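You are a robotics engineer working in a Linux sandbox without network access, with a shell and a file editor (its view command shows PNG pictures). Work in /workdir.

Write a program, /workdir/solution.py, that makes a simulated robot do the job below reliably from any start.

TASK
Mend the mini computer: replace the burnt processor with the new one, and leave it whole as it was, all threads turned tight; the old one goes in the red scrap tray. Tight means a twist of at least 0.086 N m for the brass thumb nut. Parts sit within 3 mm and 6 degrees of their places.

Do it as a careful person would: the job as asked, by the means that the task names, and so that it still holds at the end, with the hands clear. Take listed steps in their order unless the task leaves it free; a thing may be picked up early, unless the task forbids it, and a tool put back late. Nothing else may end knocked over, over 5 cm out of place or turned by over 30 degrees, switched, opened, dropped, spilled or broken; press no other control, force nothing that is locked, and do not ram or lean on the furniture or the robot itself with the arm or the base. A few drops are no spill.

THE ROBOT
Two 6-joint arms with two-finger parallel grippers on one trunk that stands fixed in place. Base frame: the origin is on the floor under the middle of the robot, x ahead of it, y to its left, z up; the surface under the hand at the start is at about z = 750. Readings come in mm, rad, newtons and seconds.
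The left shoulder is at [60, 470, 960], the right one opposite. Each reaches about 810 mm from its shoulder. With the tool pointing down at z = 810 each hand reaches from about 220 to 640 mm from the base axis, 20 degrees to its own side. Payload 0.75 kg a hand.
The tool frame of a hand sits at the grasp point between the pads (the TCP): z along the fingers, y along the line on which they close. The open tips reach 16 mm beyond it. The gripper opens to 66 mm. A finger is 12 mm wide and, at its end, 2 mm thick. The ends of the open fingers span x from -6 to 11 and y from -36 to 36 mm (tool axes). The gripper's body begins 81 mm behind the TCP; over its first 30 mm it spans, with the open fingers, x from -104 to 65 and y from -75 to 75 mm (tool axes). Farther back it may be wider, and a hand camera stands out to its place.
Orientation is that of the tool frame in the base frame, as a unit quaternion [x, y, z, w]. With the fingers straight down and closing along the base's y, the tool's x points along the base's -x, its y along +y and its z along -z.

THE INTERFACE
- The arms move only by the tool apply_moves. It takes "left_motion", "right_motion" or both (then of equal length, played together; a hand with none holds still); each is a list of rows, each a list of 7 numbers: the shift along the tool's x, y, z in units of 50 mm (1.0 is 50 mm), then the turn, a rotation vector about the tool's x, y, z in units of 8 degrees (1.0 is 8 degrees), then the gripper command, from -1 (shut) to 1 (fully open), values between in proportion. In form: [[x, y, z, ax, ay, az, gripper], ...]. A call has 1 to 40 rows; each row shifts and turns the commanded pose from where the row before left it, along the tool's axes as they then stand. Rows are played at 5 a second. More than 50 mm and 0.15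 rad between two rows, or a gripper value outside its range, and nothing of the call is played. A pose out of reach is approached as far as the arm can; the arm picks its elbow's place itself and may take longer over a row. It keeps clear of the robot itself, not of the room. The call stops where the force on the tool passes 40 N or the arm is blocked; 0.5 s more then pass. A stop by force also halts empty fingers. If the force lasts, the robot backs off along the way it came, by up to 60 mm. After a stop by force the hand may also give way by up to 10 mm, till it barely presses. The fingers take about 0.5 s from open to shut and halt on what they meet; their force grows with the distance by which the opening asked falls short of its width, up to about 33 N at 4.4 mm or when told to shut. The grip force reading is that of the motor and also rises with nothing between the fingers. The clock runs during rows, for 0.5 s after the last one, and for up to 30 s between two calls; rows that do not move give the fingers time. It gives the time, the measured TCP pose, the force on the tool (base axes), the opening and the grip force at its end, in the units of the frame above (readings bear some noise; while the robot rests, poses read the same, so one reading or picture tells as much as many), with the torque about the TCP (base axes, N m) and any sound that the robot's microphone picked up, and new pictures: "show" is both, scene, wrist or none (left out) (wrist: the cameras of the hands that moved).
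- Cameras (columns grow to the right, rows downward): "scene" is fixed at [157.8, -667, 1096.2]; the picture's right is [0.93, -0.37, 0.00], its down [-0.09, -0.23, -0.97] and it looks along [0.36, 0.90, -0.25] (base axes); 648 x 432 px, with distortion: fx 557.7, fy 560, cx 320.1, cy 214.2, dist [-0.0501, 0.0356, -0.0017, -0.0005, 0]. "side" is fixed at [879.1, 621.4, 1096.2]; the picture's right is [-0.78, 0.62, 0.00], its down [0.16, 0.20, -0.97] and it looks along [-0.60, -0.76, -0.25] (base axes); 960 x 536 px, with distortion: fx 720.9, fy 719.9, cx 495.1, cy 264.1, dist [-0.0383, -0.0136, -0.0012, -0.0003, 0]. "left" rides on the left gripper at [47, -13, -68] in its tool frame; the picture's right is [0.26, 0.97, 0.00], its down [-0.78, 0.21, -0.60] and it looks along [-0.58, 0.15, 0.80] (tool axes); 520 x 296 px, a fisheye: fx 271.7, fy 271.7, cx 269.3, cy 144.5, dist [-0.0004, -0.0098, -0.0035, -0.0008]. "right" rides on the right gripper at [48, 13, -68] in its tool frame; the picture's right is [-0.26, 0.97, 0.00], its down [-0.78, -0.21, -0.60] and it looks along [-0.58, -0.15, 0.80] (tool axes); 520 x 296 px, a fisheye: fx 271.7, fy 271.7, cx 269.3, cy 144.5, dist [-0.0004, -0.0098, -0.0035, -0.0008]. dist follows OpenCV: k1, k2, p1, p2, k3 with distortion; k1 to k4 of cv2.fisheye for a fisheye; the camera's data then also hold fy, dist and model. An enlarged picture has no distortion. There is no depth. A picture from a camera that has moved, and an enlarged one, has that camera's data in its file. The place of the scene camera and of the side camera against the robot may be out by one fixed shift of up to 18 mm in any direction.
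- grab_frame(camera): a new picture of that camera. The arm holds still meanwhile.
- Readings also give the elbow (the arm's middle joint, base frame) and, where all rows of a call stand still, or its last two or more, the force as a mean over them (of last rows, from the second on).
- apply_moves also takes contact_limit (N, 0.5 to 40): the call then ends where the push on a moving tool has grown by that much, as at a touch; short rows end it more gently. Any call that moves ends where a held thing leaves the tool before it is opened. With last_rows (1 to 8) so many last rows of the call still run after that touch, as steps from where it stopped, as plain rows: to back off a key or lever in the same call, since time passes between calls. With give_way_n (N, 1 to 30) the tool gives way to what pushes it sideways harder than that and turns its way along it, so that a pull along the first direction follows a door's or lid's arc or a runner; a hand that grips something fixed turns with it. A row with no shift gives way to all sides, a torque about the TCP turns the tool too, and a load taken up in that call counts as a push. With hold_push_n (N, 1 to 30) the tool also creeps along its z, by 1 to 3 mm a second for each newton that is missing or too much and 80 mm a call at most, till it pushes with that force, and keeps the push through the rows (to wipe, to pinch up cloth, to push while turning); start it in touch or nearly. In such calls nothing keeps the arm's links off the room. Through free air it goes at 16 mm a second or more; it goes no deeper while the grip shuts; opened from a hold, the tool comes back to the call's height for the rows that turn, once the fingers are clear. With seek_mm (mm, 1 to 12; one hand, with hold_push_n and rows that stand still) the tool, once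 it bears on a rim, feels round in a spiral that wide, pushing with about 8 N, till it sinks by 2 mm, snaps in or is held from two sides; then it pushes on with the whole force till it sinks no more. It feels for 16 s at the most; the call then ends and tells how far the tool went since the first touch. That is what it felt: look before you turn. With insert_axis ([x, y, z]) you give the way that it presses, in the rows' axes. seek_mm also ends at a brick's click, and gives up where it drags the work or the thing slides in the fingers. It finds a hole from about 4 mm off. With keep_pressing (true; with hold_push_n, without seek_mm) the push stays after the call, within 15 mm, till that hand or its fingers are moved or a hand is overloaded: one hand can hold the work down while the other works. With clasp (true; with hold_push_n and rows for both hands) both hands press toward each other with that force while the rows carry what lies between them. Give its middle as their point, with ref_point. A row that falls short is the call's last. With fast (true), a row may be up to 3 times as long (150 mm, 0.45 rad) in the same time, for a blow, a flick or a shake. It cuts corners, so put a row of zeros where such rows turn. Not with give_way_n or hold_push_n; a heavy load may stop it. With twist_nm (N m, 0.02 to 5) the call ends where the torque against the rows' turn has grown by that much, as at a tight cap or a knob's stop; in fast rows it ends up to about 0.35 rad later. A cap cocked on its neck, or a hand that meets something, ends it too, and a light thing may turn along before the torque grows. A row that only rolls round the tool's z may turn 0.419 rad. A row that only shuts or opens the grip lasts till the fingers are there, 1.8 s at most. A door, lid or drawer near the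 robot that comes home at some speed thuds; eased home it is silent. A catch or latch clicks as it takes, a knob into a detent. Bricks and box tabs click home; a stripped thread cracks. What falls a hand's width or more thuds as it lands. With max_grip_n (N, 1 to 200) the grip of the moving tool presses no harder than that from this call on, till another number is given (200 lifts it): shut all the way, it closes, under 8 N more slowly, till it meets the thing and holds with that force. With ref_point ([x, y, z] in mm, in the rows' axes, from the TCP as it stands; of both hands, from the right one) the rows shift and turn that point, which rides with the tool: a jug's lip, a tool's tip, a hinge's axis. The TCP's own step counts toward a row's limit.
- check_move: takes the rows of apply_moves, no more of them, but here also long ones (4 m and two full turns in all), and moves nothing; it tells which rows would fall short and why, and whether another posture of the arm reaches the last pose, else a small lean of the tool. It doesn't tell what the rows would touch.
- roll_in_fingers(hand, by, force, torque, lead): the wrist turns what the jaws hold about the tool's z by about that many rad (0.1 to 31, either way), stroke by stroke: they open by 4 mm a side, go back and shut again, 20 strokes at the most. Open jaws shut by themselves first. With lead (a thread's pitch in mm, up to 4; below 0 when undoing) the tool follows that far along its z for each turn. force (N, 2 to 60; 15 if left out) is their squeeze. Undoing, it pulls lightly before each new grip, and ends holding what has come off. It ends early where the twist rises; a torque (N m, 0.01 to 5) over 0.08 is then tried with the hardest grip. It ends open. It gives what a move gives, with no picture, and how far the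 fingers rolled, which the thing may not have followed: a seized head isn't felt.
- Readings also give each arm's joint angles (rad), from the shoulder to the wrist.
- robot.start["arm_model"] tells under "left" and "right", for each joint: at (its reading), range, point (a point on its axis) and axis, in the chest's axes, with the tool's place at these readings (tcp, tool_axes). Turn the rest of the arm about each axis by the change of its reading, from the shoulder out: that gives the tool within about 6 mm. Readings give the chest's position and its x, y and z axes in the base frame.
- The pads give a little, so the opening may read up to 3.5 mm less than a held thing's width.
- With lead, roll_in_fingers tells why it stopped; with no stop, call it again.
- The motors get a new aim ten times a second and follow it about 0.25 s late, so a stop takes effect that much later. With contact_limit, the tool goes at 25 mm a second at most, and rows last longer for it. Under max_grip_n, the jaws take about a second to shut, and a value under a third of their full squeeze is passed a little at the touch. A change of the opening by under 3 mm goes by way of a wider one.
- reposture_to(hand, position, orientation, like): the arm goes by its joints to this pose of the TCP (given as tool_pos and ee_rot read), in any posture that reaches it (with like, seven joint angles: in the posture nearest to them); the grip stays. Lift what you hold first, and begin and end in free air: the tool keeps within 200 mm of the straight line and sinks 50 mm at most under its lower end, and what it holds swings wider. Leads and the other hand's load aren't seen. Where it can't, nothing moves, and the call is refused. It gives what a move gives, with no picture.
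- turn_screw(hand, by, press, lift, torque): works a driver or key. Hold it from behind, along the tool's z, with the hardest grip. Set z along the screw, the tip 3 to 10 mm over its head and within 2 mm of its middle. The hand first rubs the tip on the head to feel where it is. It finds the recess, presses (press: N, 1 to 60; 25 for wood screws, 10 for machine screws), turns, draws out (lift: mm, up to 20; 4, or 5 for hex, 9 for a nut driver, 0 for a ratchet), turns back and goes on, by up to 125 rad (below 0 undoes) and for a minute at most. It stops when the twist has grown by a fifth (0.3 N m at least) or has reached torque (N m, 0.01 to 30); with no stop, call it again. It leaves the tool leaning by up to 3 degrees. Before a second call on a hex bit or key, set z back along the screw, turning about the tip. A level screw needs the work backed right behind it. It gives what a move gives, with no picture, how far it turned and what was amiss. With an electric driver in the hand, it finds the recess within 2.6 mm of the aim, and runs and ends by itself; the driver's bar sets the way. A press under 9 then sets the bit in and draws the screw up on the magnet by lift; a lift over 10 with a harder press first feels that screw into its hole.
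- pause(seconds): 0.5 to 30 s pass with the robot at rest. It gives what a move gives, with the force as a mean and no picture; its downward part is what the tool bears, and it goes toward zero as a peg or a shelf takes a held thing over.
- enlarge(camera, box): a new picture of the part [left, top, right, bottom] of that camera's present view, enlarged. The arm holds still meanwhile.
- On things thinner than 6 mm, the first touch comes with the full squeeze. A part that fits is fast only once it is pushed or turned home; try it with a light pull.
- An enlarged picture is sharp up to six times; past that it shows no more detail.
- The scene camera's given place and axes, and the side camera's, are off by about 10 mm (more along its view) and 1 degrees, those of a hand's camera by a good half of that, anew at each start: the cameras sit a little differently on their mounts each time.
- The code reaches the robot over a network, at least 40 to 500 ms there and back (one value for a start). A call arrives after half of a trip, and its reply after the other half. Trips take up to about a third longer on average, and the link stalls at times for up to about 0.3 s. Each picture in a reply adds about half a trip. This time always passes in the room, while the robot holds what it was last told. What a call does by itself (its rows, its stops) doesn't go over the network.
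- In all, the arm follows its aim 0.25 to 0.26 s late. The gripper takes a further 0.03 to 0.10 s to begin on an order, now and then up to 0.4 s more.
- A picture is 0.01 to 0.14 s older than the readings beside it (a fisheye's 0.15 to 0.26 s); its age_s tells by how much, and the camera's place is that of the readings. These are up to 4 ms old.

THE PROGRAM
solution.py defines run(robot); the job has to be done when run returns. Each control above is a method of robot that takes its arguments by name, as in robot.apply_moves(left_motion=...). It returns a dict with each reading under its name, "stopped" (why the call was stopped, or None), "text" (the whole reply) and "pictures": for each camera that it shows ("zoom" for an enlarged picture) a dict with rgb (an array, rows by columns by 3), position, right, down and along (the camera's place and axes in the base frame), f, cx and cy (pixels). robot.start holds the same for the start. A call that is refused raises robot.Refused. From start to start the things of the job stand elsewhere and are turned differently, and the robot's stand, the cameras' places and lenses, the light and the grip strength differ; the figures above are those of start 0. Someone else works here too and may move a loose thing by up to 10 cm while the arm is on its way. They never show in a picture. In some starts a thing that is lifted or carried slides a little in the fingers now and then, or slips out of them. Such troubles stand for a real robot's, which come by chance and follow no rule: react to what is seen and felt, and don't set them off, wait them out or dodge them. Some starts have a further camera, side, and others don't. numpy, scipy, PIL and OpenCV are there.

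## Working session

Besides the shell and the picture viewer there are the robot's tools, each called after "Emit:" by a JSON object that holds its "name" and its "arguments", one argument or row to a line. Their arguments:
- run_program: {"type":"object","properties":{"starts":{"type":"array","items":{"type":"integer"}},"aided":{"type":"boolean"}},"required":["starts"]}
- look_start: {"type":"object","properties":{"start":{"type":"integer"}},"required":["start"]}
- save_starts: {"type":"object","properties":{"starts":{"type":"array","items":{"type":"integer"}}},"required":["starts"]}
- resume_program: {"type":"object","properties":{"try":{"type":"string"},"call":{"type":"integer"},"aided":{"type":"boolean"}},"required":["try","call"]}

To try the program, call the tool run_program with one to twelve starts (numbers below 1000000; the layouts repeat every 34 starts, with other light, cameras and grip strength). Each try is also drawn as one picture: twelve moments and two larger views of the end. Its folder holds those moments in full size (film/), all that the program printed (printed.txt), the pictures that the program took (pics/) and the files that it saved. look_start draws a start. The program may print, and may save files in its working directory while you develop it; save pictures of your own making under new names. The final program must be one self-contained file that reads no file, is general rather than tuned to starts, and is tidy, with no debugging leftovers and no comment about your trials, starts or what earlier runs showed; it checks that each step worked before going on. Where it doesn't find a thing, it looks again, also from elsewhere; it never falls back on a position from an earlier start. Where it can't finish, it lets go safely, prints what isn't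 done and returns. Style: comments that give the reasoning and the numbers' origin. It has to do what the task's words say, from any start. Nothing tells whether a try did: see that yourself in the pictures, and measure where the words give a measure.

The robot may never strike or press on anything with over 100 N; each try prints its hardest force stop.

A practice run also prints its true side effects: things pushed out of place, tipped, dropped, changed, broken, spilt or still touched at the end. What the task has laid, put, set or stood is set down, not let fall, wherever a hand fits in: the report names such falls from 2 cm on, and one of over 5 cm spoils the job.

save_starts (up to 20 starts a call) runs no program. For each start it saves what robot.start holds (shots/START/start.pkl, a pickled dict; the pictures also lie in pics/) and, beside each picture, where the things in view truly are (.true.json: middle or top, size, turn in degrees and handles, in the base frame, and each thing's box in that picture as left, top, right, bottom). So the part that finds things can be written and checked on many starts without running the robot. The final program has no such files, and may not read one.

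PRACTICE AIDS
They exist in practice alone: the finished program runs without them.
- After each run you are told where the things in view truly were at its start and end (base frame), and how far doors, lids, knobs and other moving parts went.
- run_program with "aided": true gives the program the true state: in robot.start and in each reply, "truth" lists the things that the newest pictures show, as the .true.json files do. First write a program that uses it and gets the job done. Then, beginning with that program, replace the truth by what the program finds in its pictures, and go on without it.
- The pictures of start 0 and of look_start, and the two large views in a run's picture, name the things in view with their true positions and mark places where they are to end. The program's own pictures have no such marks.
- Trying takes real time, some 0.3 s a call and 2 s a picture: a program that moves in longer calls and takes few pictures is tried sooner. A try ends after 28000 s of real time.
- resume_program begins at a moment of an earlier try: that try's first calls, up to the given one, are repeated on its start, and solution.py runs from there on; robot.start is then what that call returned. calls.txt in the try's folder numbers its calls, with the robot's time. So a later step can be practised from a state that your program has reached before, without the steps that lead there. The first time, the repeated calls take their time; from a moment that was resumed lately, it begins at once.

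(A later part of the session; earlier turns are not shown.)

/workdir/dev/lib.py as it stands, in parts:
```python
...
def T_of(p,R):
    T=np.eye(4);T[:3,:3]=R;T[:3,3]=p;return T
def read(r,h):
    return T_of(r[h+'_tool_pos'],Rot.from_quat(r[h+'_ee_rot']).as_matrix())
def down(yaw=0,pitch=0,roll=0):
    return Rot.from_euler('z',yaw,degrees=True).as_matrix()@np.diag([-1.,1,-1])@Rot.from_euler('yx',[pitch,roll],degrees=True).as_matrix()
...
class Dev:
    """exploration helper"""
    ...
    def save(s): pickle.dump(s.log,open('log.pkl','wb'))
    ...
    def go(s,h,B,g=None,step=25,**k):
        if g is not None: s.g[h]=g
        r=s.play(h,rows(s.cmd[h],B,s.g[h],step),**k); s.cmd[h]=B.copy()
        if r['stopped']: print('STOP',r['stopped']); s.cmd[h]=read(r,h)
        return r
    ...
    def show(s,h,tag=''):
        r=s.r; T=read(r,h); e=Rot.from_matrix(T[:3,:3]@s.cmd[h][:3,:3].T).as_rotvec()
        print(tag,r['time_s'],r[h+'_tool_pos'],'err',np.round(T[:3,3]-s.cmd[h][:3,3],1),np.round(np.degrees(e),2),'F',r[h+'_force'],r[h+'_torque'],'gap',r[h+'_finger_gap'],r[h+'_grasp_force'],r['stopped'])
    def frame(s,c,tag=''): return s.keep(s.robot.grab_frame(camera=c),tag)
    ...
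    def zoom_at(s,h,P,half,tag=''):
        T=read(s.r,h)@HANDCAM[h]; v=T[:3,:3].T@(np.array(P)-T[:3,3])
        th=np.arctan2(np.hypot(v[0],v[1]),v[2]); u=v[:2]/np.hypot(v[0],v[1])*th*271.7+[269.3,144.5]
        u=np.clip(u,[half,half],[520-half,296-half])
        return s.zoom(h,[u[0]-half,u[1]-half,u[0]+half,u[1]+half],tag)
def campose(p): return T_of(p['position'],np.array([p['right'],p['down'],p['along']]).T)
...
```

Emit:
{"name": "run_program", "arguments": {
  "starts": [0],
  "aided": true
}}

```text
start 0: the program ran to its end; ended at 27 s after 27 calls; force stops 0; side effects: none; picture: runs/005_start0/film.png
truly, at the start (base frame, mm): opened mini computer middle [471.0, 51.0, 787.0], turned -78.0 degrees; new processor middle [424.0, 281.0, 764.0], turned -105.0 degrees; finned heat sink middle [471.0, 51.0, 786.0], turned -78.0 degrees; blue clamp bar middle [471.0, 51.0, 800.0], turned -78.0 degrees; brass thumb nut middle [461.0, 96.0, 809.0], turned -78.0 degrees; fan bracket middle [471.0, 51.0, 814.0], turned -78.0 degrees; red scrap tray top [515.0, -160.0, 754.0], turned -90.0 degrees; chip rest middle [424.0, 281.0, 756.0], turned -105.0 degrees; red scrap tray middle [515.0, -160.0, 761.0], turned -90.0 degrees; microfibre cloth middle [713.0, 138.0, 753.0]; kitchen scale tare button middle [684.0, -190.0, 769.0], slid to -0.0 (shut 0.0, open 2.0)
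truly, at the end (base frame, mm): opened mini computer middle [471.0, 51.0, 787.0], turned -78.0 degrees; new processor middle [424.0, 281.0, 764.0], turned -105.0 degrees; finned heat sink middle [471.0, 51.0, 786.0], turned -78.0 degrees; blue clamp bar middle [471.0, 51.0, 800.0], turned -78.0 degrees; brass thumb nut middle [461.0, 96.0, 809.0], turned -78.0 degrees; fan bracket middle [471.0, 51.0, 814.0], turned -78.0 degrees; red scrap tray top [515.0, -160.0, 754.0], turned -90.0 degrees; red scrap tray middle [515.0, -160.0, 761.0], turned -90.0 degrees; chip rest middle [424.0, 281.0, 756.0], turned -105.0 degrees; microfibre cloth middle [713.0, 138.0, 753.0]; tools drawer middle [544.0, 10.0, 587.0], slid to 0.0 (shut 0.0, open 380.0); kitchen scale tare button middle [684.0, -190.0, 769.0], slid to -0.0 (shut 0.0, open 2.0); kitchen scale middle [770.0, -135.0, 759.0], turned -90.0 degrees; cables drawer middle [544.0, 10.0, 497.0], slid to 0.0 (shut 0.0, open 380.0); steel screw dish middle [850.0, 200.0, 765.0], turned -90.0 degrees
truly, parts that move: kitchen scale tare button slides from 0 (shut) to 2 (open) mm: -0 at the start, -0 to -0 on the way, -0 at the end; tools drawer slides from 0 (shut) to 380 (open) mm: 0 at the start, 0 to 0 on the way, 0 at the end; cables drawer slides from 0 (shut) to 380 (open) mm: 0 at the start, 0 to 0 on the way, 0 at the end
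 5.3 [452.0, 45.9, 935.2] err [ 0.6 -0.9  5.2] [ 0.02 -0.23 -0.18] F [-12.5, 13.1, -3.2] [-0.12, -0.18, 0.0] gap 65.9 0.1 None
 7.7 [455.9, 43.6, 917.8] err [-19.3  12.2  17.8] [  0.51   0.83 -64.55] F [-1.8, 1.2, 0.8] [0.26, 0.13, 0.01] gap 65.9 0.0 None
 9.7 [471.9, 56.8, 865.1] err [ 0.9  5.8 15.1] [  0.42   0.9  -64.29] F [13.2, -13.8, 0.5] [0.21, 0.12, 0.02] gap 65.9 0.1 None
 15.9 [485.0, 67.3, 901.3] err [18.2 -3.3  1.3] [  0.66   0.82 -37.42] F [7.0, -6.4, -3.7] [0.19, 0.08, 0.06] gap 65.9 0.1 None
 17.9 [478.1, 50.6, 865.5] err [ 7.1 -0.4 15.5] [ 1.600e-01  2.000e-02 -3.748e+01] F [-13.8, 13.7, 0.3] [0.22, 0.15, -0.01] gap 65.9 0.2 None
 22.6 [477.1, 49.9, 891.4] err [-235.9  -88.1   61.4] [   0.41   -0.14 -115.16] F [-4.3, 5.7, 2.1] [-0.22, -0.19, -0.04] gap 65.9 0.1 None
 24.2 [477.3, 49.8, 891.1] err [-235.7  -88.2   61.1] [   0.41   -0.14 -115.07] F [-3.4, 3.5, 0.4] [-0.14, -0.12, 0.02] gap 33.1 0.0 None
 25.9 [477.3, 49.8, 891.0] err [-235.7  -88.2   61. ] [   0.41   -0.14 -115.07] F [-4.1, 3.7, 1.7] [-0.13, -0.12, 0.02] gap 0.1 25.7 None
35.01517605781555
```

```bash
cd /workdir; cat runs/005_start0/calls.txt | head -30; python3 - <<'E'
import pickle
L=pickle.load(open('runs/005_start0/log.pkl','rb'))
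for l in L[2:7:2]:
    print(l['tag'],l['r']['text'])
E
ls runs/005_start0/pics
```

```text
1 2.7 s apply_moves
2 5.3 s apply_moves
3 5.5 s grab_frame
4 5.8 s enlarge
5 7.7 s apply_moves
6 7.9 s grab_frame
7 8.2 s enlarge
8 9.7 s apply_moves
9 9.9 s grab_frame
10 10.2 s enlarge
11 15.9 s apply_moves
12 16.1 s grab_frame
13 16.4 s enlarge
14 17.9 s apply_moves
15 18.2 s grab_frame
16 18.5 s enlarge
17 19.7 s apply_moves
18 20.0 s enlarge
19 20.3 s enlarge
20 21.4 s apply_moves
21 22.6 s apply_moves
22 22.8 s grab_frame
23 24.2 s apply_moves
24 24.4 s grab_frame
25 25.9 s apply_moves
26 26.1 s grab_frame
27 26.4 s enlarge
y102z900 time_s: 7.7
left_tool_pos: [455.9, 43.6, 917.8]
left_ee_rot: [-0.321, 0.947, 0.008, -0.001]
left_force: [-1.8, 1.2, 0.8]
left_torque: [0.26, 0.13, 0.01]
left_finger_gap: 65.9
left_grasp_force: 0.0
left_joint angles: [0.824, 1.087, 0.0, 0.244, -0.005, 1.824, 1.475]
left_elbow: [259.6, 255.9, 1047.7]
left hand out of reach, approached as far as the arm can: row 5 (row 5: the arm is stretched; short by 4.0 mm and 0.105 rad)
right_tool_pos: [330.3, -329.4, 998.1]
right_ee_rot: [0.002, 1.0, 0.002, -0.003]
right_force: [8.2, 5.2, -0.1]
right_torque: [-0.14, 0.05, 0.01]
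right_finger_gap: 66.2
right_grasp_force: 0.0
right_joint angles: [0.476, -0.154, 0.0, 1.951, 0.005, 1.347, 0.476]
right_elbow: [71.5, -461.1, 1263.3]
left joints allow a turn about the tool's z of: [4.538, -1.571]
chest position: [-0.1, 0.0, 960.0]
chest axes: [[1.0, 0.0, 0.0], [0.0, 1.0, 0.0], [0.0, 0.0, 1.0]]
y102z850 time_s: 9.7
left_tool_pos: [471.9, 56.8, 865.1]
left_ee_rot: [-0.323, 0.946, 0.008, -0.002]
left_force: [13.2, -13.8, 0.5]
left_torque: [0.21, 0.12, 0.02]
left_finger_gap: 65.9
left_grasp_force: 0.1
left_joint angles: [0.789, 1.019, 0.0, 0.557, -0.003, 1.581, 1.447]
left_elbow: [263.1, 268.0, 1067.0]
right_tool_pos: [330.2, -329.5, 998.1]
right_ee_rot: [0.002, 1.0, 0.002, -0.003]
right_force: [6.3, 4.4, 1.4]
right_torque: [-0.12, 0.06, -0.01]
right_finger_gap: 66.2
right_grasp_force: 0.0
right_joint angles: [0.476, -0.154, 0.0, 1.951, 0.005, 1.347, 0.476]
right_elbow: [71.5, -461.1, 1263.3]
left joints allow a turn about the tool's z of: [4.363, -1.571]
chest position: [-0.1, 0.0, 960.0]
chest axes: [[1.0, 0.0, 0.0], [0.0, 1.0, 0.0], [0.0, 0.0, 1.0]]
y-78z900 time_s: 15.9
left_tool_pos: [485.0, 67.3, 901.3]
left_ee_rot: [0.845, 0.534, 0.0, -0.009]
left_force: [7.0, -6.4, -3.7]
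left_torque: [0.19, 0.08, 0.06]
left_finger_gap: 65.9
left_grasp_force: 0.1
left_joint angles: [0.759, 1.112, 0.0, 0.253, -0.003, 1.794, -1.255]
left_elbow: [276.9, 266.5, 1040.5]
left hand out of reach, approached as far as the arm can: row 24 (row 24: the arm is stretched; short by 3.0 mm and 0.122 rad)
right_tool_pos: [329.6, -329.6, 998.3]
right_ee_rot: [0.002, 1.0, 0.002, -0.003]
right_force: [6.3, 3.2, -0.3]
right_torque: [-0.11, 0.04, 0.0]
right_finger_gap: 66.2
right_grasp_force: 0.0
right_joint angles: [0.476, -0.155, 0.0, 1.953, 0.007, 1.347, 0.476]
right_elbow: [71.1, -464.0, 1264.3]
left joints allow a turn about the tool's z of: [1.745, -4.189]
chest position: [-0.1, 0.0, 960.0]
chest axes: [[1.0, 0.0, 0.0], [0.0, 1.0, 0.0], [0.0, 0.0, 1.0]]
000_left.json
000_left.png
000_right.json
000_right.png
000_scene.json
000_scene.png
000_side.json
000_side.png
004_left.json
004_left.png
005_zoom.json
005_zoom.png
007_left.json
007_left.png
008_zoom.json
008_zoom.png
010_left.json
010_left.png
011_zoom.json
011_zoom.png
014_left.json
014_left.png
015_zoom.json
015_zoom.png
017_left.json
017_left.png
018_zoom.json
018_zoom.png
020_zoom.json
020_zoom.png
021_zoom.json
021_zoom.png
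025_left.json
025_left.png
027_left.json
027_left.png
029_left.json
029_left.png
030_zoom.json
030_zoom.png
```

View /workdir/runs/005_start0/film.png

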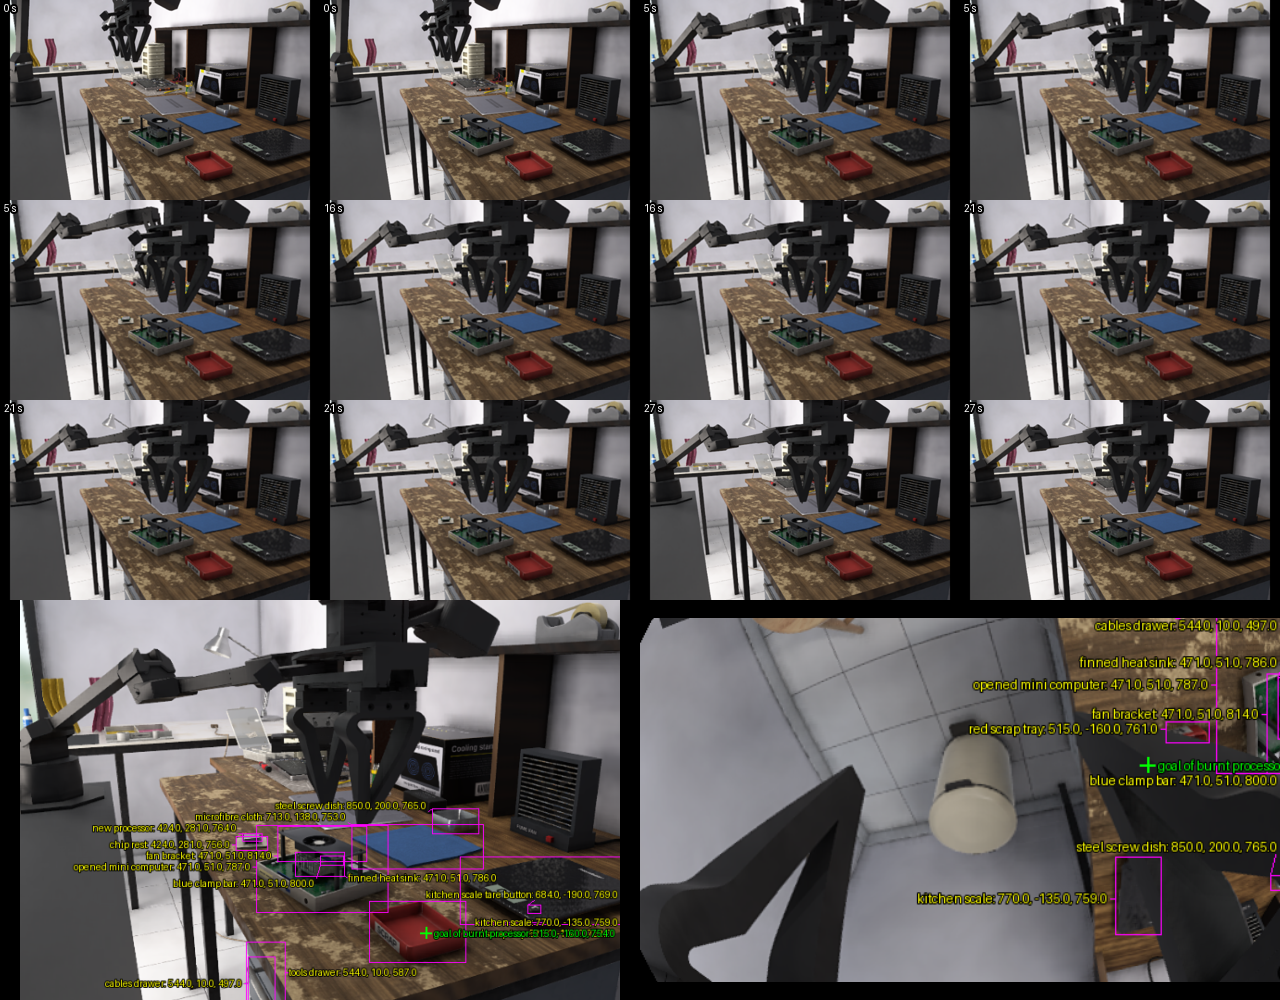

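```bash
cd /workdir; cat > dev/reach.py <<'E'
import json,glob,numpy as np
def truth(i):
    T={}
    for f in glob.glob(f'/workdir/shots/{i}/pics/*.true.json'):
        for t in json.load(open(f))['things']:
            if 'centre' in t: T[t['name']]=t
    return T
if __name__=='__main__':
  S={'L':np.array([60,470]),'R':np.array([60,-470])}
  for i in range(34):
    T=truth(i); c=np.array(T['opened mini computer']['centre'][:2]); y=np.radians(T['opened mini computer']['yaw']); u=np.array([np.cos(y),np.sin(y)])
    f=lambda p:'%4d/%4d'%tuple(np.linalg.norm(np.array(p[:2])-S[k]) for k in 'LR')
    n1,n2=c+46*u,c-46*u
    best=lambda p:min(np.linalg.norm(np.array(p[:2])-S[k]) for k in 'LR')
    print('%2d'%i,c,'%4d'%np.degrees(y),'centre',f(c),' nutR',f(n1),' nutL',f(n2),' new',f(T['new processor']['centre']),' tray',f(T['red scrap tray']['centre']), ' best: %d %d %d'%(best(c),best(n1),best(n2)))
E
python3 dev/reach.py
cat > dev/mont.py <<'E'
import sys
from PIL import Image
def mont(files,out,cols=2,scale=1):
    ims=[Image.open(f).convert('RGB') if isinstance(f,str) else Image.fromarray(f) for f in files]
    ims=[i.resize((int(i.width*scale),int(i.height*scale)),Image.LANCZOS) for i in ims]
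    w=max(i.width for i in ims); rows=[ims[k:k+cols] for k in range(0,len(ims),cols)]
    H=[max(i.height for i in r) for r in rows]
    M=Image.new('RGB',(w*cols,sum(H))); y=0
    for r,h in zip(rows,H):
        for k,i in enumerate(r): M.paste(i,(k*w,y))
        y+=h
    M.save(out)
if __name__=='__main__':
    mont(sys.argv[3:],'/tmp/m.png',int(sys.argv[1]),float(sys.argv[2]))
E
cd runs/005_start0/pics; python3 /workdir/dev/mont.py 3 1 004_left.png 010_left.png 017_left.png 005_zoom.png 011_zoom.png 018_zoom.png 025_left.png 027_left.png 029_left.png
```

```text
 0 [471.  51.]  -78 centre  586/ 663  nutR  626/ 635  nutL  548/ 693  new  410/ 834  tray  777/ 550  best: 586 626 548
 1 [419. -42.] -133 centre  625/ 558  nutR  636/ 512  nutL  617/ 604  new  448/ 709  tray  834/ 456  best: 558 512 604
 2 [469.  30.] -108 centre  600/ 645  nutR  624/ 603  nutL  579/ 689  new  441/ 741  tray  791/ 481  best: 600 603 579
 3 [452.  75.] -149 centre  556/ 671  nutR  547/ 629  nutL  569/ 713  new  404/ 807  tray  748/ 510  best: 556 547 569
 4 [425. 152.]  -79 centre  484/ 721  nutR  521/ 687  nutL  448/ 756  new  306/ 823  tray  637/ 542  best: 484 521 448
 5 [451. 179.]  -99 centre  487/ 757  nutR  510/ 715  nutL  467/ 800  new  348/ 893  tray  667/ 576  best: 487 510 467
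 6 [441.  93.] -103 centre  535/ 679  nutR  561/ 637  nutL  513/ 722  new  371/ 839  tray  707/ 541  best: 535 561 513
 7 [461.  72.]  -98 centre  564/ 674  nutR  593/ 634  nutL  538/ 714  new  475/ 857  tray  777/ 550  best: 564 593 538
 8 [459. -49.]  -64 centre  654/ 580  nutR  699/ 565  nutL  609/ 597  new  491/ 752  tray  860/ 501  best: 580 565 597
 9 [329. 122.]  -91 centre  439/ 650  nutR  476/ 608  nutL  404/ 692  new  462/ 832  tray  680/ 505  best: 439 476 404
10 [333.  13.]  -91 centre  532/ 554  nutR  571/ 514  nutL  493/ 595  new  426/ 733  tray  715/ 455  best: 532 514 493
11 [430.  44.]  -79 centre  564/ 633  nutR  604/ 602  nutL  524/ 665  new  465/ 794  tray  818/ 524  best: 564 602 524
12 [416.  42.]  -59 centre  556/ 623  nutR  602/ 605  nutL  511/ 644  new  470/ 793  tray  748/ 510  best: 556 602 511
13 [374. 102.]  -87 centre  483/ 652  nutR  521/ 613  nutL  448/ 692  new  390/ 820  tray  616/ 520  best: 483 521 448
14 [470.  63.] -106 centre  577/ 672  nutR  601/ 629  nutL  557/ 715  new  437/ 766  tray  748/ 510  best: 577 601 557
15 [475. -61.]  -96 centre  673/ 582  nutR  707/ 547  nutL  641/ 618  new  460/ 735  tray  860/ 501  best: 582 547 618
16 [426.  27.]  -85 centre  574/ 617  nutR  613/ 583  nutL  537/ 652  new  402/ 761  tray  748/ 510  best: 574 583 537
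17 [468. -84.] -108 centre  688/ 561  nutR  715/ 521  nutL  662/ 602  new  451/ 704  tray  834/ 456  best: 561 521 602
18 [505.  96.] -123 centre  581/ 719  nutR  588/ 674  nutL  577/ 765  new  472/ 854  tray  737/ 580  best: 581 588 577
19 [505. -80.]  -58 centre  707/ 591  nutR  753/ 586  nutL  661/ 600  new  527/ 770  tray  860/ 501  best: 591 586 600
20 [479. 132.] -138 centre  538/ 733  nutR  532/ 688  nutL  547/ 778  new  394/ 888  tray  737/ 580  best: 538 532 547
21 [444. 108.] -101 centre  527/ 693  nutR  553/ 651  nutL  504/ 736  new  383/ 889  tray  707/ 541  best: 527 553 504
22 [465.  97.]  -65 centre  550/ 696  nutR  593/ 675  nutL  508/ 720  new  445/ 821  tray  737/ 580  best: 550 593 508
23 [484. 129.]  -61 centre  544/ 733  nutR  586/ 715  nutL  501/ 754  new  392/ 862  tray  737/ 580  best: 544 586 501
24 [393.  19.] -101 centre  560/ 591  nutR  592/ 549  nutL  530/ 634  new  435/ 767  tray  767/ 440  best: 560 549 530
25 [400. -73.] -115 centre  640/ 522  nutR  666/ 478  nutL  616/ 567  new  487/ 679  tray  811/ 412  best: 522 478 567
26 [399. 137.] -132 centre  475/ 695  nutR  479/ 650  nutL  475/ 740  new  326/ 865  tray  680/ 505  best: 475 479 475
27 [430. 134.]  -85 centre  499/ 708  nutR  534/ 671  nutL  467/ 745  new  420/ 842  tray  680/ 505  best: 499 534 467
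28 [450.  44.] -100 centre  577/ 645  nutR  606/ 604  nutL  550/ 686  new  416/ 804  tray  748/ 510  best: 577 604 550
29 [416. 131.]  -84 centre  491/ 698  nutR  527/ 662  nutL  457/ 735  new  273/ 873  tray  637/ 542  best: 491 527 457
30 [468.  41.]  -72 centre  592/ 653  nutR  633/ 629  nutL  550/ 680  new  434/ 809  tray  777/ 550  best: 592 629 550
31 [410. 211.]  -91 centre  435/ 765  nutR  463/ 724  nutL  410/ 807  new  574/ 844  tray  589/ 610  best: 435 463 410
32 [361.  10.] -125 centre  549/ 566  nutR  568/ 520  nutL  534/ 612  new  426/ 733  tray  767/ 440  best: 549 520 534
33 [383. 124.]  -66 centre  473/ 676  nutR  517/ 649  nutL  430/ 705  new  294/ 839  tray  637/ 542  best: 473 517 430
```

View /tmp/m.png

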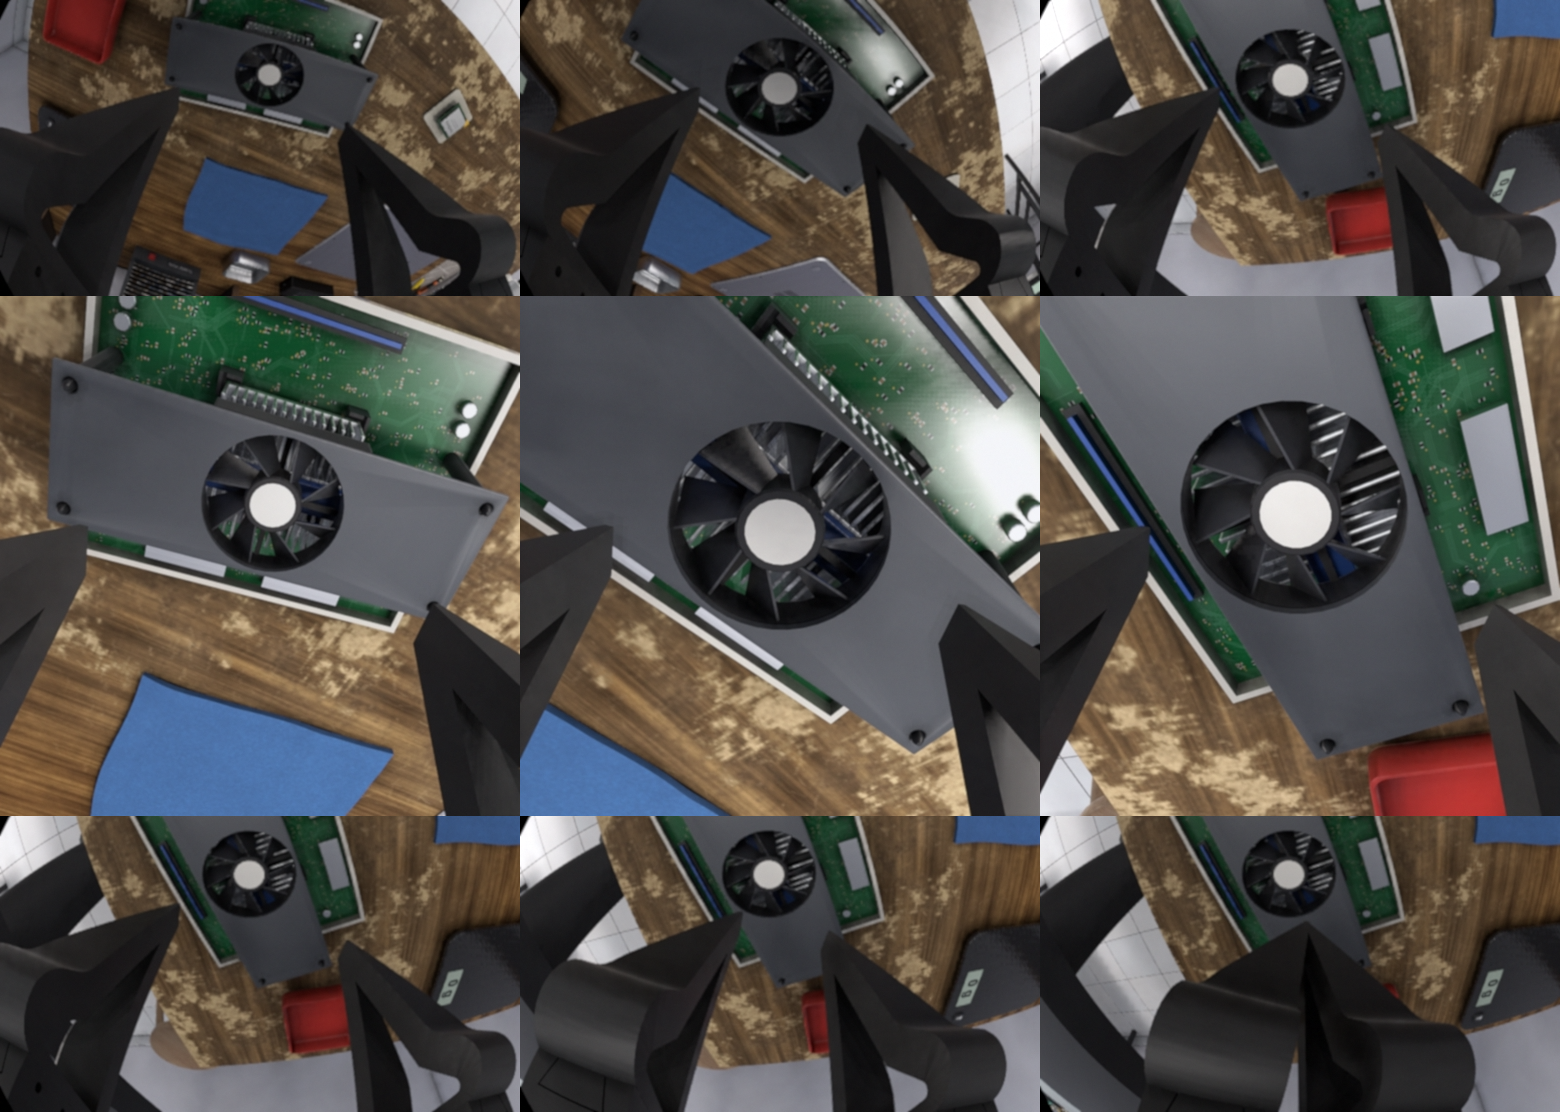

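```bash
cd /workdir; cat >> dev/lib.py <<'E'
class Kin:
    def __init__(s,start,h):
        m=start['arm_model'][h]; k=[0,1,3,4,5,6]; s.k=k
        s.at=np.array(m['at'])[k]; s.rng=np.array(m['range'])[k]
        s.pt=np.array(m['point'])[k]+[0,0,960.]; s.ax=np.array(m['axis'])[k]; s.ax/=np.linalg.norm(s.ax,axis=1)[:,None]
        s.T0=T_of(np.array(m['tcp'])+[0,0,960.],Rot.from_matrix(np.array(m['tool_axes']).T).as_matrix())
    def fk(s,q,jac=False):
        M=np.eye(4); A=[];P=[]
        for i in range(6):
            A.append(M[:3,:3]@s.ax[i]); P.append(M[:3,:3]@s.pt[i]+M[:3,3])
            R=Rot.from_rotvec(s.ax[i]*(q[i]-s.at[i])).as_matrix()
            M=M@T_of(s.pt[i]-R@s.pt[i],R)
        T=M@s.T0
        if not jac: return T
        A=np.array(A);P=np.array(P)
        return T,np.vstack([np.cross(A,T[:3,3]-P).T,A.T])
    def ik(s,T,q):
        q=np.array(q,float); W=np.array([1,1,1,200,200,200.])
        for it in range(100):
            F,J=s.fk(q,True); e=np.r_[T[:3,3]-F[:3,3],Rot.from_matrix(T[:3,:3]@F[:3,:3].T).as_rotvec()]*W
            if np.linalg.norm(e)<1e-3: break
            J=J*W[:,None]; dq=np.linalg.solve(J.T@J+4*np.eye(6),J.T@e); q+=dq*min(1,.3/np.abs(dq).max()); q[2]=max(q[2],.22)
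        return q,np.linalg.norm(e)
E
python3 - <<'E'
import sys; sys.path.insert(0,'dev')
from lib import *
s=pickle.load(open('shots/0/start.pkl','rb'))
L=pickle.load(open('runs/005_start0/log.pkl','rb'))
for h in('left','right'):
  K=Kin(s,h)
  rs=[l['r'] for l in L[::2]]+[pickle.load(open(f'shots/{i}/start.pkl','rb')) for i in range(1,5)]
  for r in rs[:: 1 if h=='left' else 3]:
    q=np.array(r[h+'_joint angles'])[K.k]; F=K.fk(q); T=read(r,h)
    print(h,np.round(F[:3,3]-T[:3,3],2),np.round(np.degrees(Rot.from_matrix(F[:3,:3]@T[:3,:3].T).as_rotvec()),2))
  F,J=K.fk(np.zeros(6),True); print(np.round(F,3)); print(np.round(J,2))
E
cat > solution.py <<'E'
import sys,os
sys.path.insert(0,'/workdir/dev')
from lib import *
def run(robot):
    d=Dev(robot); t0=time.time()
    h='left'
    u=np.array([np.cos(np.radians(-78)),np.sin(np.radians(-78)),0]); C=np.array([471,51,0.])
    # finger views from the other hand
    d.go('left',T_of([330,40,900],down(0)),g=0.5); d.show('left')
    d.go('right',T_of([330,-110,960],down(90,-45)),g=1); d.show('right')
    d.frame('right'); d.zoom_at('right',[330,40,915],50); d.zoom_at('right',[330,40,960],120)
    d.go('left',T_of([330,40,900],down(-90))); d.show('left')
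    d.zoom_at('right',[330,40,915],50); d.zoom_at('right',[330,40,960],120)
    d.go('right',T_of([330,-250,960],down(0)),g=1); d.show('right')
    p=C-u*110; 
    d.go(h,T_of(p+[0,0,900],down(12)),g=-1); d.show(h)
    d.go(h,T_of(p+[0,0,778],down(12))); d.show(h)
    d.frame(h)
    for k in range(10):
        d.go(h,T_of(p+u*(14+3*k)+[0,0,778],down(12))); d.show(h)
    d.frame(h)
    d.go(h,T_of(p+[0,0,778],down(12))); d.show(h)
    d.go(h,T_of(p+[0,0,900],down(12))); d.show(h)
    d.save(); print(time.time()-t0)
E
```

```text
left [-0.01 -0.37 -0.04] [-0.05 -0.   -0.06]
left [ 0.28 -0.05  0.56] [-0.05 -0.12 -0.03]
left [-0.16 -0.52  0.16] [-0.02 -0.05  0.04]
left [ 0.33  0.08 -0.24] [-0.11  0.07  0.11]
left [-0.41 -0.43 -0.23] [-0.02 -0.02 -0.09]
left [-0.03 -0.35 -0.02] [-0.08  0.02 -0.04]
left [-0.03 -0.26 -0.11] [-0.08  0.02 -0.07]
left [-0.15 -0.23 -0.01] [-0.08  0.02 -0.05]
left [0.11 0.1  0.68] [-0.09  0.01  0.11]
left [-0.06  0.45 -0.4 ] [ 0.09  0.11 -0.01]
left [-0.23 -0.42 -0.31] [-0.04  0.05 -0.07]
left [ 0.07 -0.06  0.06] [ 0.01 -0.   -0.08]
[[ 1.000000e+00  1.000000e-03 -1.000000e-03  1.193610e+02]
 [-1.000000e-03  1.000000e+00  0.000000e+00  4.700440e+02]
 [ 1.000000e-03 -0.000000e+00  1.000000e+00  1.759889e+03]
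 [ 0.000000e+00  0.000000e+00  0.000000e+00  1.000000e+00]]
[[ 4.0000e-02  7.9989e+02  4.9988e+02  9.0000e-02  1.9983e+02  2.0000e-02]
 [-5.9360e+01  5.0000e-02  3.0000e-02  1.7000e-01  2.0000e-02  4.0000e-02]
 [ 0.0000e+00 -5.9360e+01  1.2000e-01 -0.0000e+00  1.1000e-01 -0.0000e+00]
 [ 0.0000e+00 -0.0000e+00 -0.0000e+00 -0.0000e+00 -0.0000e+00  0.0000e+00]
 [ 0.0000e+00  1.0000e+00  1.0000e+00 -0.0000e+00  1.0000e+00 -0.0000e+00]
 [-1.0000e+00  0.0000e+00  0.0000e+00 -1.0000e+00 -0.0000e+00 -1.0000e+00]]
right [ 0.32 -0.06  0.18] [ 0.04 -0.09  0.12]
right [0.23 0.16 0.02] [ 0.03 -0.04  0.1 ]
right [-0.12 -0.02 -0.16] [ 0.03 -0.04  0.1 ]
right [ 0.04 -0.47  0.39] [-0.02  0.03 -0.08]
[[ 1.000000e+00 -1.000000e-03 -1.000000e-03  1.193770e+02]
 [ 1.000000e-03  1.000000e+00 -0.000000e+00 -4.700220e+02]
 [ 1.000000e-03  0.000000e+00  1.000000e+00  1.759721e+03]
 [ 0.000000e+00  0.000000e+00  0.000000e+00  1.000000e+00]]
[[ 2.0000e-02  7.9972e+02  4.9969e+02  6.0000e-02  1.9973e+02  6.0000e-02]
 [ 5.9380e+01  4.0000e-02  3.0000e-02 -1.3000e-01  2.0000e-02 -1.6000e-01]
 [-0.0000e+00 -5.9380e+01  1.8000e-01  0.0000e+00  2.0000e-01 -0.0000e+00]
 [ 0.0000e+00 -0.0000e+00 -0.0000e+00 -0.0000e+00 -0.0000e+00 -0.0000e+00]
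 [ 0.0000e+00  1.0000e+00  1.0000e+00 -0.0000e+00  1.0000e+00 -0.0000e+00]
 [ 1.0000e+00  0.0000e+00 -0.0000e+00  1.0000e+00  0.0000e+00  1.0000e+00]]
```

Emit:
{"name": "run_program", "arguments": {
  "starts": [0],
  "aided": true
}}

```text
start 0: the program ran to its end; ended at 34 s after 25 calls; force stops 0; side effects: none; picture: runs/006_start0/film.png
truly, at the start (base frame, mm): opened mini computer middle [471.0, 51.0, 787.0], turned -78.0 degrees; new processor middle [424.0, 281.0, 764.0], turned -105.0 degrees; finned heat sink middle [471.0, 51.0, 786.0], turned -78.0 degrees; blue clamp bar middle [471.0, 51.0, 800.0], turned -78.0 degrees; brass thumb nut middle [461.0, 96.0, 809.0], turned -78.0 degrees; fan bracket middle [471.0, 51.0, 814.0], turned -78.0 degrees; red scrap tray top [515.0, -160.0, 754.0], turned -90.0 degrees; chip rest middle [424.0, 281.0, 756.0], turned -105.0 degrees; red scrap tray middle [515.0, -160.0, 761.0], turned -90.0 degrees; microfibre cloth middle [713.0, 138.0, 753.0]; kitchen scale tare button middle [684.0, -190.0, 769.0], slid to -0.0 (shut 0.0, open 2.0)
truly, at the end (base frame, mm): opened mini computer middle [485.0, 30.0, 787.0], turned -80.0 degrees; new processor middle [424.0, 281.0, 764.0], turned -105.0 degrees; finned heat sink middle [485.0, 30.0, 786.0], turned -80.0 degrees; blue clamp bar middle [485.0, 30.0, 800.0], turned -80.0 degrees; brass thumb nut middle [477.0, 75.0, 809.0], turned -80.0 degrees; fan bracket middle [485.0, 30.0, 814.0], turned -80.0 degrees; red scrap tray top [515.0, -160.0, 754.0], turned -90.0 degrees; chip rest middle [424.0, 281.0, 756.0], turned -105.0 degrees; red scrap tray middle [515.0, -160.0, 761.0], turned -90.0 degrees; microfibre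 cloth middle [713.0, 138.0, 753.0]; tools drawer middle [544.0, 10.0, 587.0], slid to 0.0 (shut 0.0, open 380.0); kitchen scale tare button middle [684.0, -190.0, 769.0], slid to -0.0 (shut 0.0, open 2.0); laptop bottom cover middle [710.0, 443.0, 752.0], turned -95.0 degrees; steel screw dish middle [850.0, 200.0, 765.0], turned -90.0 degrees; cables drawer middle [544.0, 10.0, 497.0], slid to 0.0 (shut 0.0, open 380.0)
truly, parts that move: kitchen scale tare button slides from 0 (shut) to 2 (open) mm: -0 at the start, -0 to -0 on the way, -0 at the end; tools drawer slides from 0 (shut) to 380 (open) mm: 0 at the start, 0 to 0 on the way, 0 at the end; cables drawer slides from 0 (shut) to 380 (open) mm: 0 at the start, 0 to 0 on the way, 0 at the end; drives drawer slides from 0 (shut) to 380 (open) mm: 0 at the start, 0 to 0 on the way, 0 at the end
 2.7 [330.2, 42.2, 901.5] err [0.2 2.2 1.5] [ 0.46 -0.11 -0.34] F [-7.0, 12.1, 0.1] [0.12, 0.04, -0.02] gap 49.9 0.1 None
 6.4 [329.8, -108.4, 966.3] err [-0.2  1.6  6.3] [ 0.51 -0.67 -0.28] F [0.3, 0.8, 3.7] [-0.07, -0.25, -0.09] gap 66.2 0.0 None
 10.9 [331.5, 41.0, 901.3] err [1.5 1.  1.3] [ 0.24 -0.41  0.32] F [-1.4, 4.1, 1.7] [0.14, 0.24, 0.05] gap 49.9 0.1 None
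 15.3 [327.5, -249.8, 962.0] err [-2.5  0.2  2. ] [ 0.34 -0.23  0.34] F [-7.4, -5.8, -1.9] [0.19, -0.11, -0.04] gap 66.2 0.1 None
 19.1 [447.7, 159.6, 893.5] err [-0.4  1.  -6.5] [ 0.62  0.64 -0.29] F [-2.6, 2.1, -4.2] [-0.2, -0.11, 0.02] gap 0.0 25.8 None
 20.8 [452.6, 157.2, 785.0] err [ 4.5 -1.4  7. ] [-0.07 -0.47 -0.07] F [-1.1, 2.0, 8.1] [-0.14, 0.21, -0.03] gap 0.0 25.5 None
 22.0 [456.0, 155.4, 784.5] err [ 5.  10.5  6.5] [ 0.66  0.3  -1.33] F [-17.8, 20.8, 14.7] [-1.07, -0.26, -0.39] gap 0.0 25.8 None
 22.9 [458.1, 153.5, 784.5] err [ 6.4 11.5  6.5] [ 0.67  0.19 -1.33] F [-16.7, 18.9, 12.6] [-0.99, -0.34, -0.34] gap 0.0 25.3 None
 23.9 [459.9, 151.9, 784.4] err [ 7.6 12.9  6.4] [ 0.67  0.19 -1.09] F [-17.3, 19.9, 12.5] [-0.96, -0.34, -0.31] gap 0.0 25.6 None
 24.8 [461.9, 149.6, 784.4] err [ 9.  13.5  6.4] [ 0.57  0.06 -0.86] F [-15.9, 18.2, 11.1] [-0.88, -0.31, -0.37] gap 0.0 25.3 None
 25.7 [463.7, 147.8, 784.4] err [10.2 14.6  6.4] [ 0.68  0.07 -0.64] F [-16.6, 19.3, 11.7] [-0.97, -0.29, -0.34] gap 0.0 25.9 None
 26.7 [465.2, 146.2, 784.5] err [11.  16.   6.5] [ 0.68  0.07 -0.52] F [-16.2, 20.2, 11.9] [-0.97, -0.29, -0.32] gap 0.0 26.0 None
 27.6 [465.9, 144.9, 784.6] err [11.1 17.6  6.6] [ 0.8   0.08 -0.41] F [-15.9, 21.3, 11.0] [-1.05, -0.26, -0.33] gap 0.0 25.6 None
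 28.5 [467.5, 142.9, 784.2] err [12.1 18.5  6.2] [ 0.7  -0.04 -0.18] F [-15.9, 20.7, 11.2] [-0.95, -0.29, -0.25] gap 0.0 25.8 None
 29.4 [469.0, 140.6, 784.3] err [13.  19.2  6.3] [ 0.7  -0.04 -0.07] F [-15.3, 20.9, 11.3] [-0.98, -0.27, -0.31] gap 0.0 25.6 None
 30.4 [470.6, 138.6, 784.5] err [13.9 20.1  6.5] [ 0.71 -0.16  0.06] F [-15.1, 21.4, 10.8] [-0.99, -0.24, -0.29] gap 0.0 25.9 None
 31.8 [447.4, 158.6, 769.5] err [-0.7  0.  -8.5] [ 0.97  0.68 -0.07] F [12.3, -9.3, -5.4] [0.18, 0.13, -0.02] gap 0.0 25.6 None
 33.6 [446.8, 159.2, 886.3] err [ -1.3   0.6 -13.7] [ 1.16  1.04 -0.18] F [0.6, -1.7, -6.3] [-0.09, -0.18, -0.06] gap 0.0 25.8 None
43.57390880584717
```

```bash
cd /workdir/runs/006_start0/pics; ls *.png; python3 /workdir/dev/mont.py 3 1 $(ls *zoom.png) $(ls 0[1-9]*left.png)
```

```text
000_left.png
000_right.png
000_scene.png
000_side.png
004_right.png
005_zoom.png
006_zoom.png
008_zoom.png
009_zoom.png
015_left.png
027_left.png
```

View /tmp/m.png

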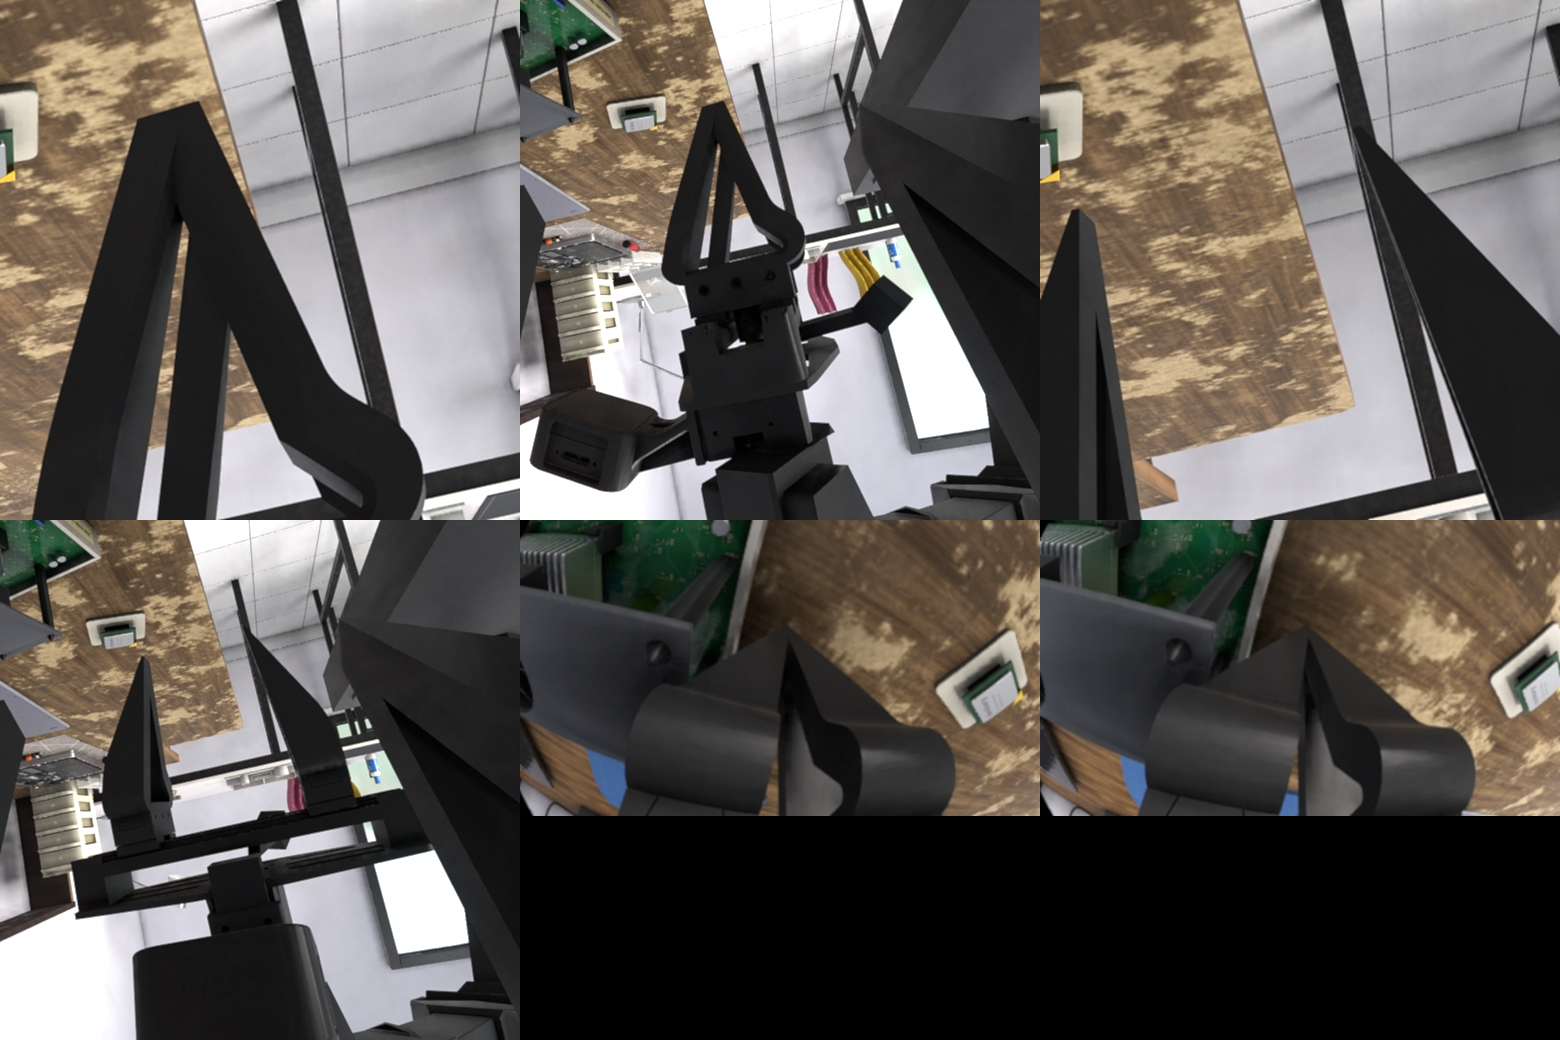

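```bash
cd /workdir; cat > dev/top.py <<'E'
import sys; sys.path.insert(0,'/workdir/dev')
from lib import *
import cv2
from mont import mont
def proj(p,P):
    T=campose(p); v=(P-T[:3,3])@T[:3,:3]
    if p.get('model')=='fisheye':
        r=np.hypot(v[...,0],v[...,1]); th=np.arctan2(r,v[...,2]); k=p['dist']; t2=th*th
        s=th*(1+t2*(k[0]+t2*(k[1]+t2*(k[2]+t2*k[3]))))/np.maximum(r,1e-9); x,y=v[...,0]*s,v[...,1]*s; bad=th>1.3
    else:
        x,y=v[...,0]/v[...,2],v[...,1]/v[...,2]; bad=(v[...,2]<=0)
        if 'dist' in p:
            k=p['dist']; r2=x*x+y*y; s=1+k[0]*r2+k[1]*r2*r2; bad|=r2>1
            x,y=x*s+2*k[2]*x*y+k[3]*(r2+2*x*x),y*s+k[2]*(r2+2*y*y)+2*k[3]*x*y
    u=np.stack([x*p['f']+p['cx'],y*p.get('fy',p['f'])+p['cy']],-1); u[bad]=-99
    return u
def top(p,z=750,res=2.5,x=(180,780),y=(-420,580)):
    X,Y=np.meshgrid(np.arange(x[1],x[0],-res),np.arange(y[1],y[0],-res),indexing='ij')
    u=proj(p,np.stack([X,Y,np.full_like(X,z)],-1)).astype(np.float32)
    return cv2.remap(p['rgb'],u[...,0],u[...,1],cv2.INTER_LINEAR)
if __name__=='__main__':
    ims=[]
    for i in range(int(sys.argv[1]),int(sys.argv[2])):
        s=pickle.load(open(f'/workdir/shots/{i}/start.pkl','rb')); P=s['pictures']
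        c=sorted(['scene','side'],key=lambda c:-P[c]['position'][2])
        a,b=top(P[c[0]]),top(P[c[1]]); m=a.sum(2)==0; a[m]=b[m]
        for sy in (470,-470): cv2.circle(a,(int((580-sy)/2.5),int((780-60)/2.5)),int(590/2.5),(255,255,0),1)
        cv2.putText(a,str(i),(5,20),0,.7,(0,255,255),2); ims.append(a)
    mont(ims,'/tmp/m.png',4)
E
python3 dev/top.py 0 20
```

```text
(no output)
```

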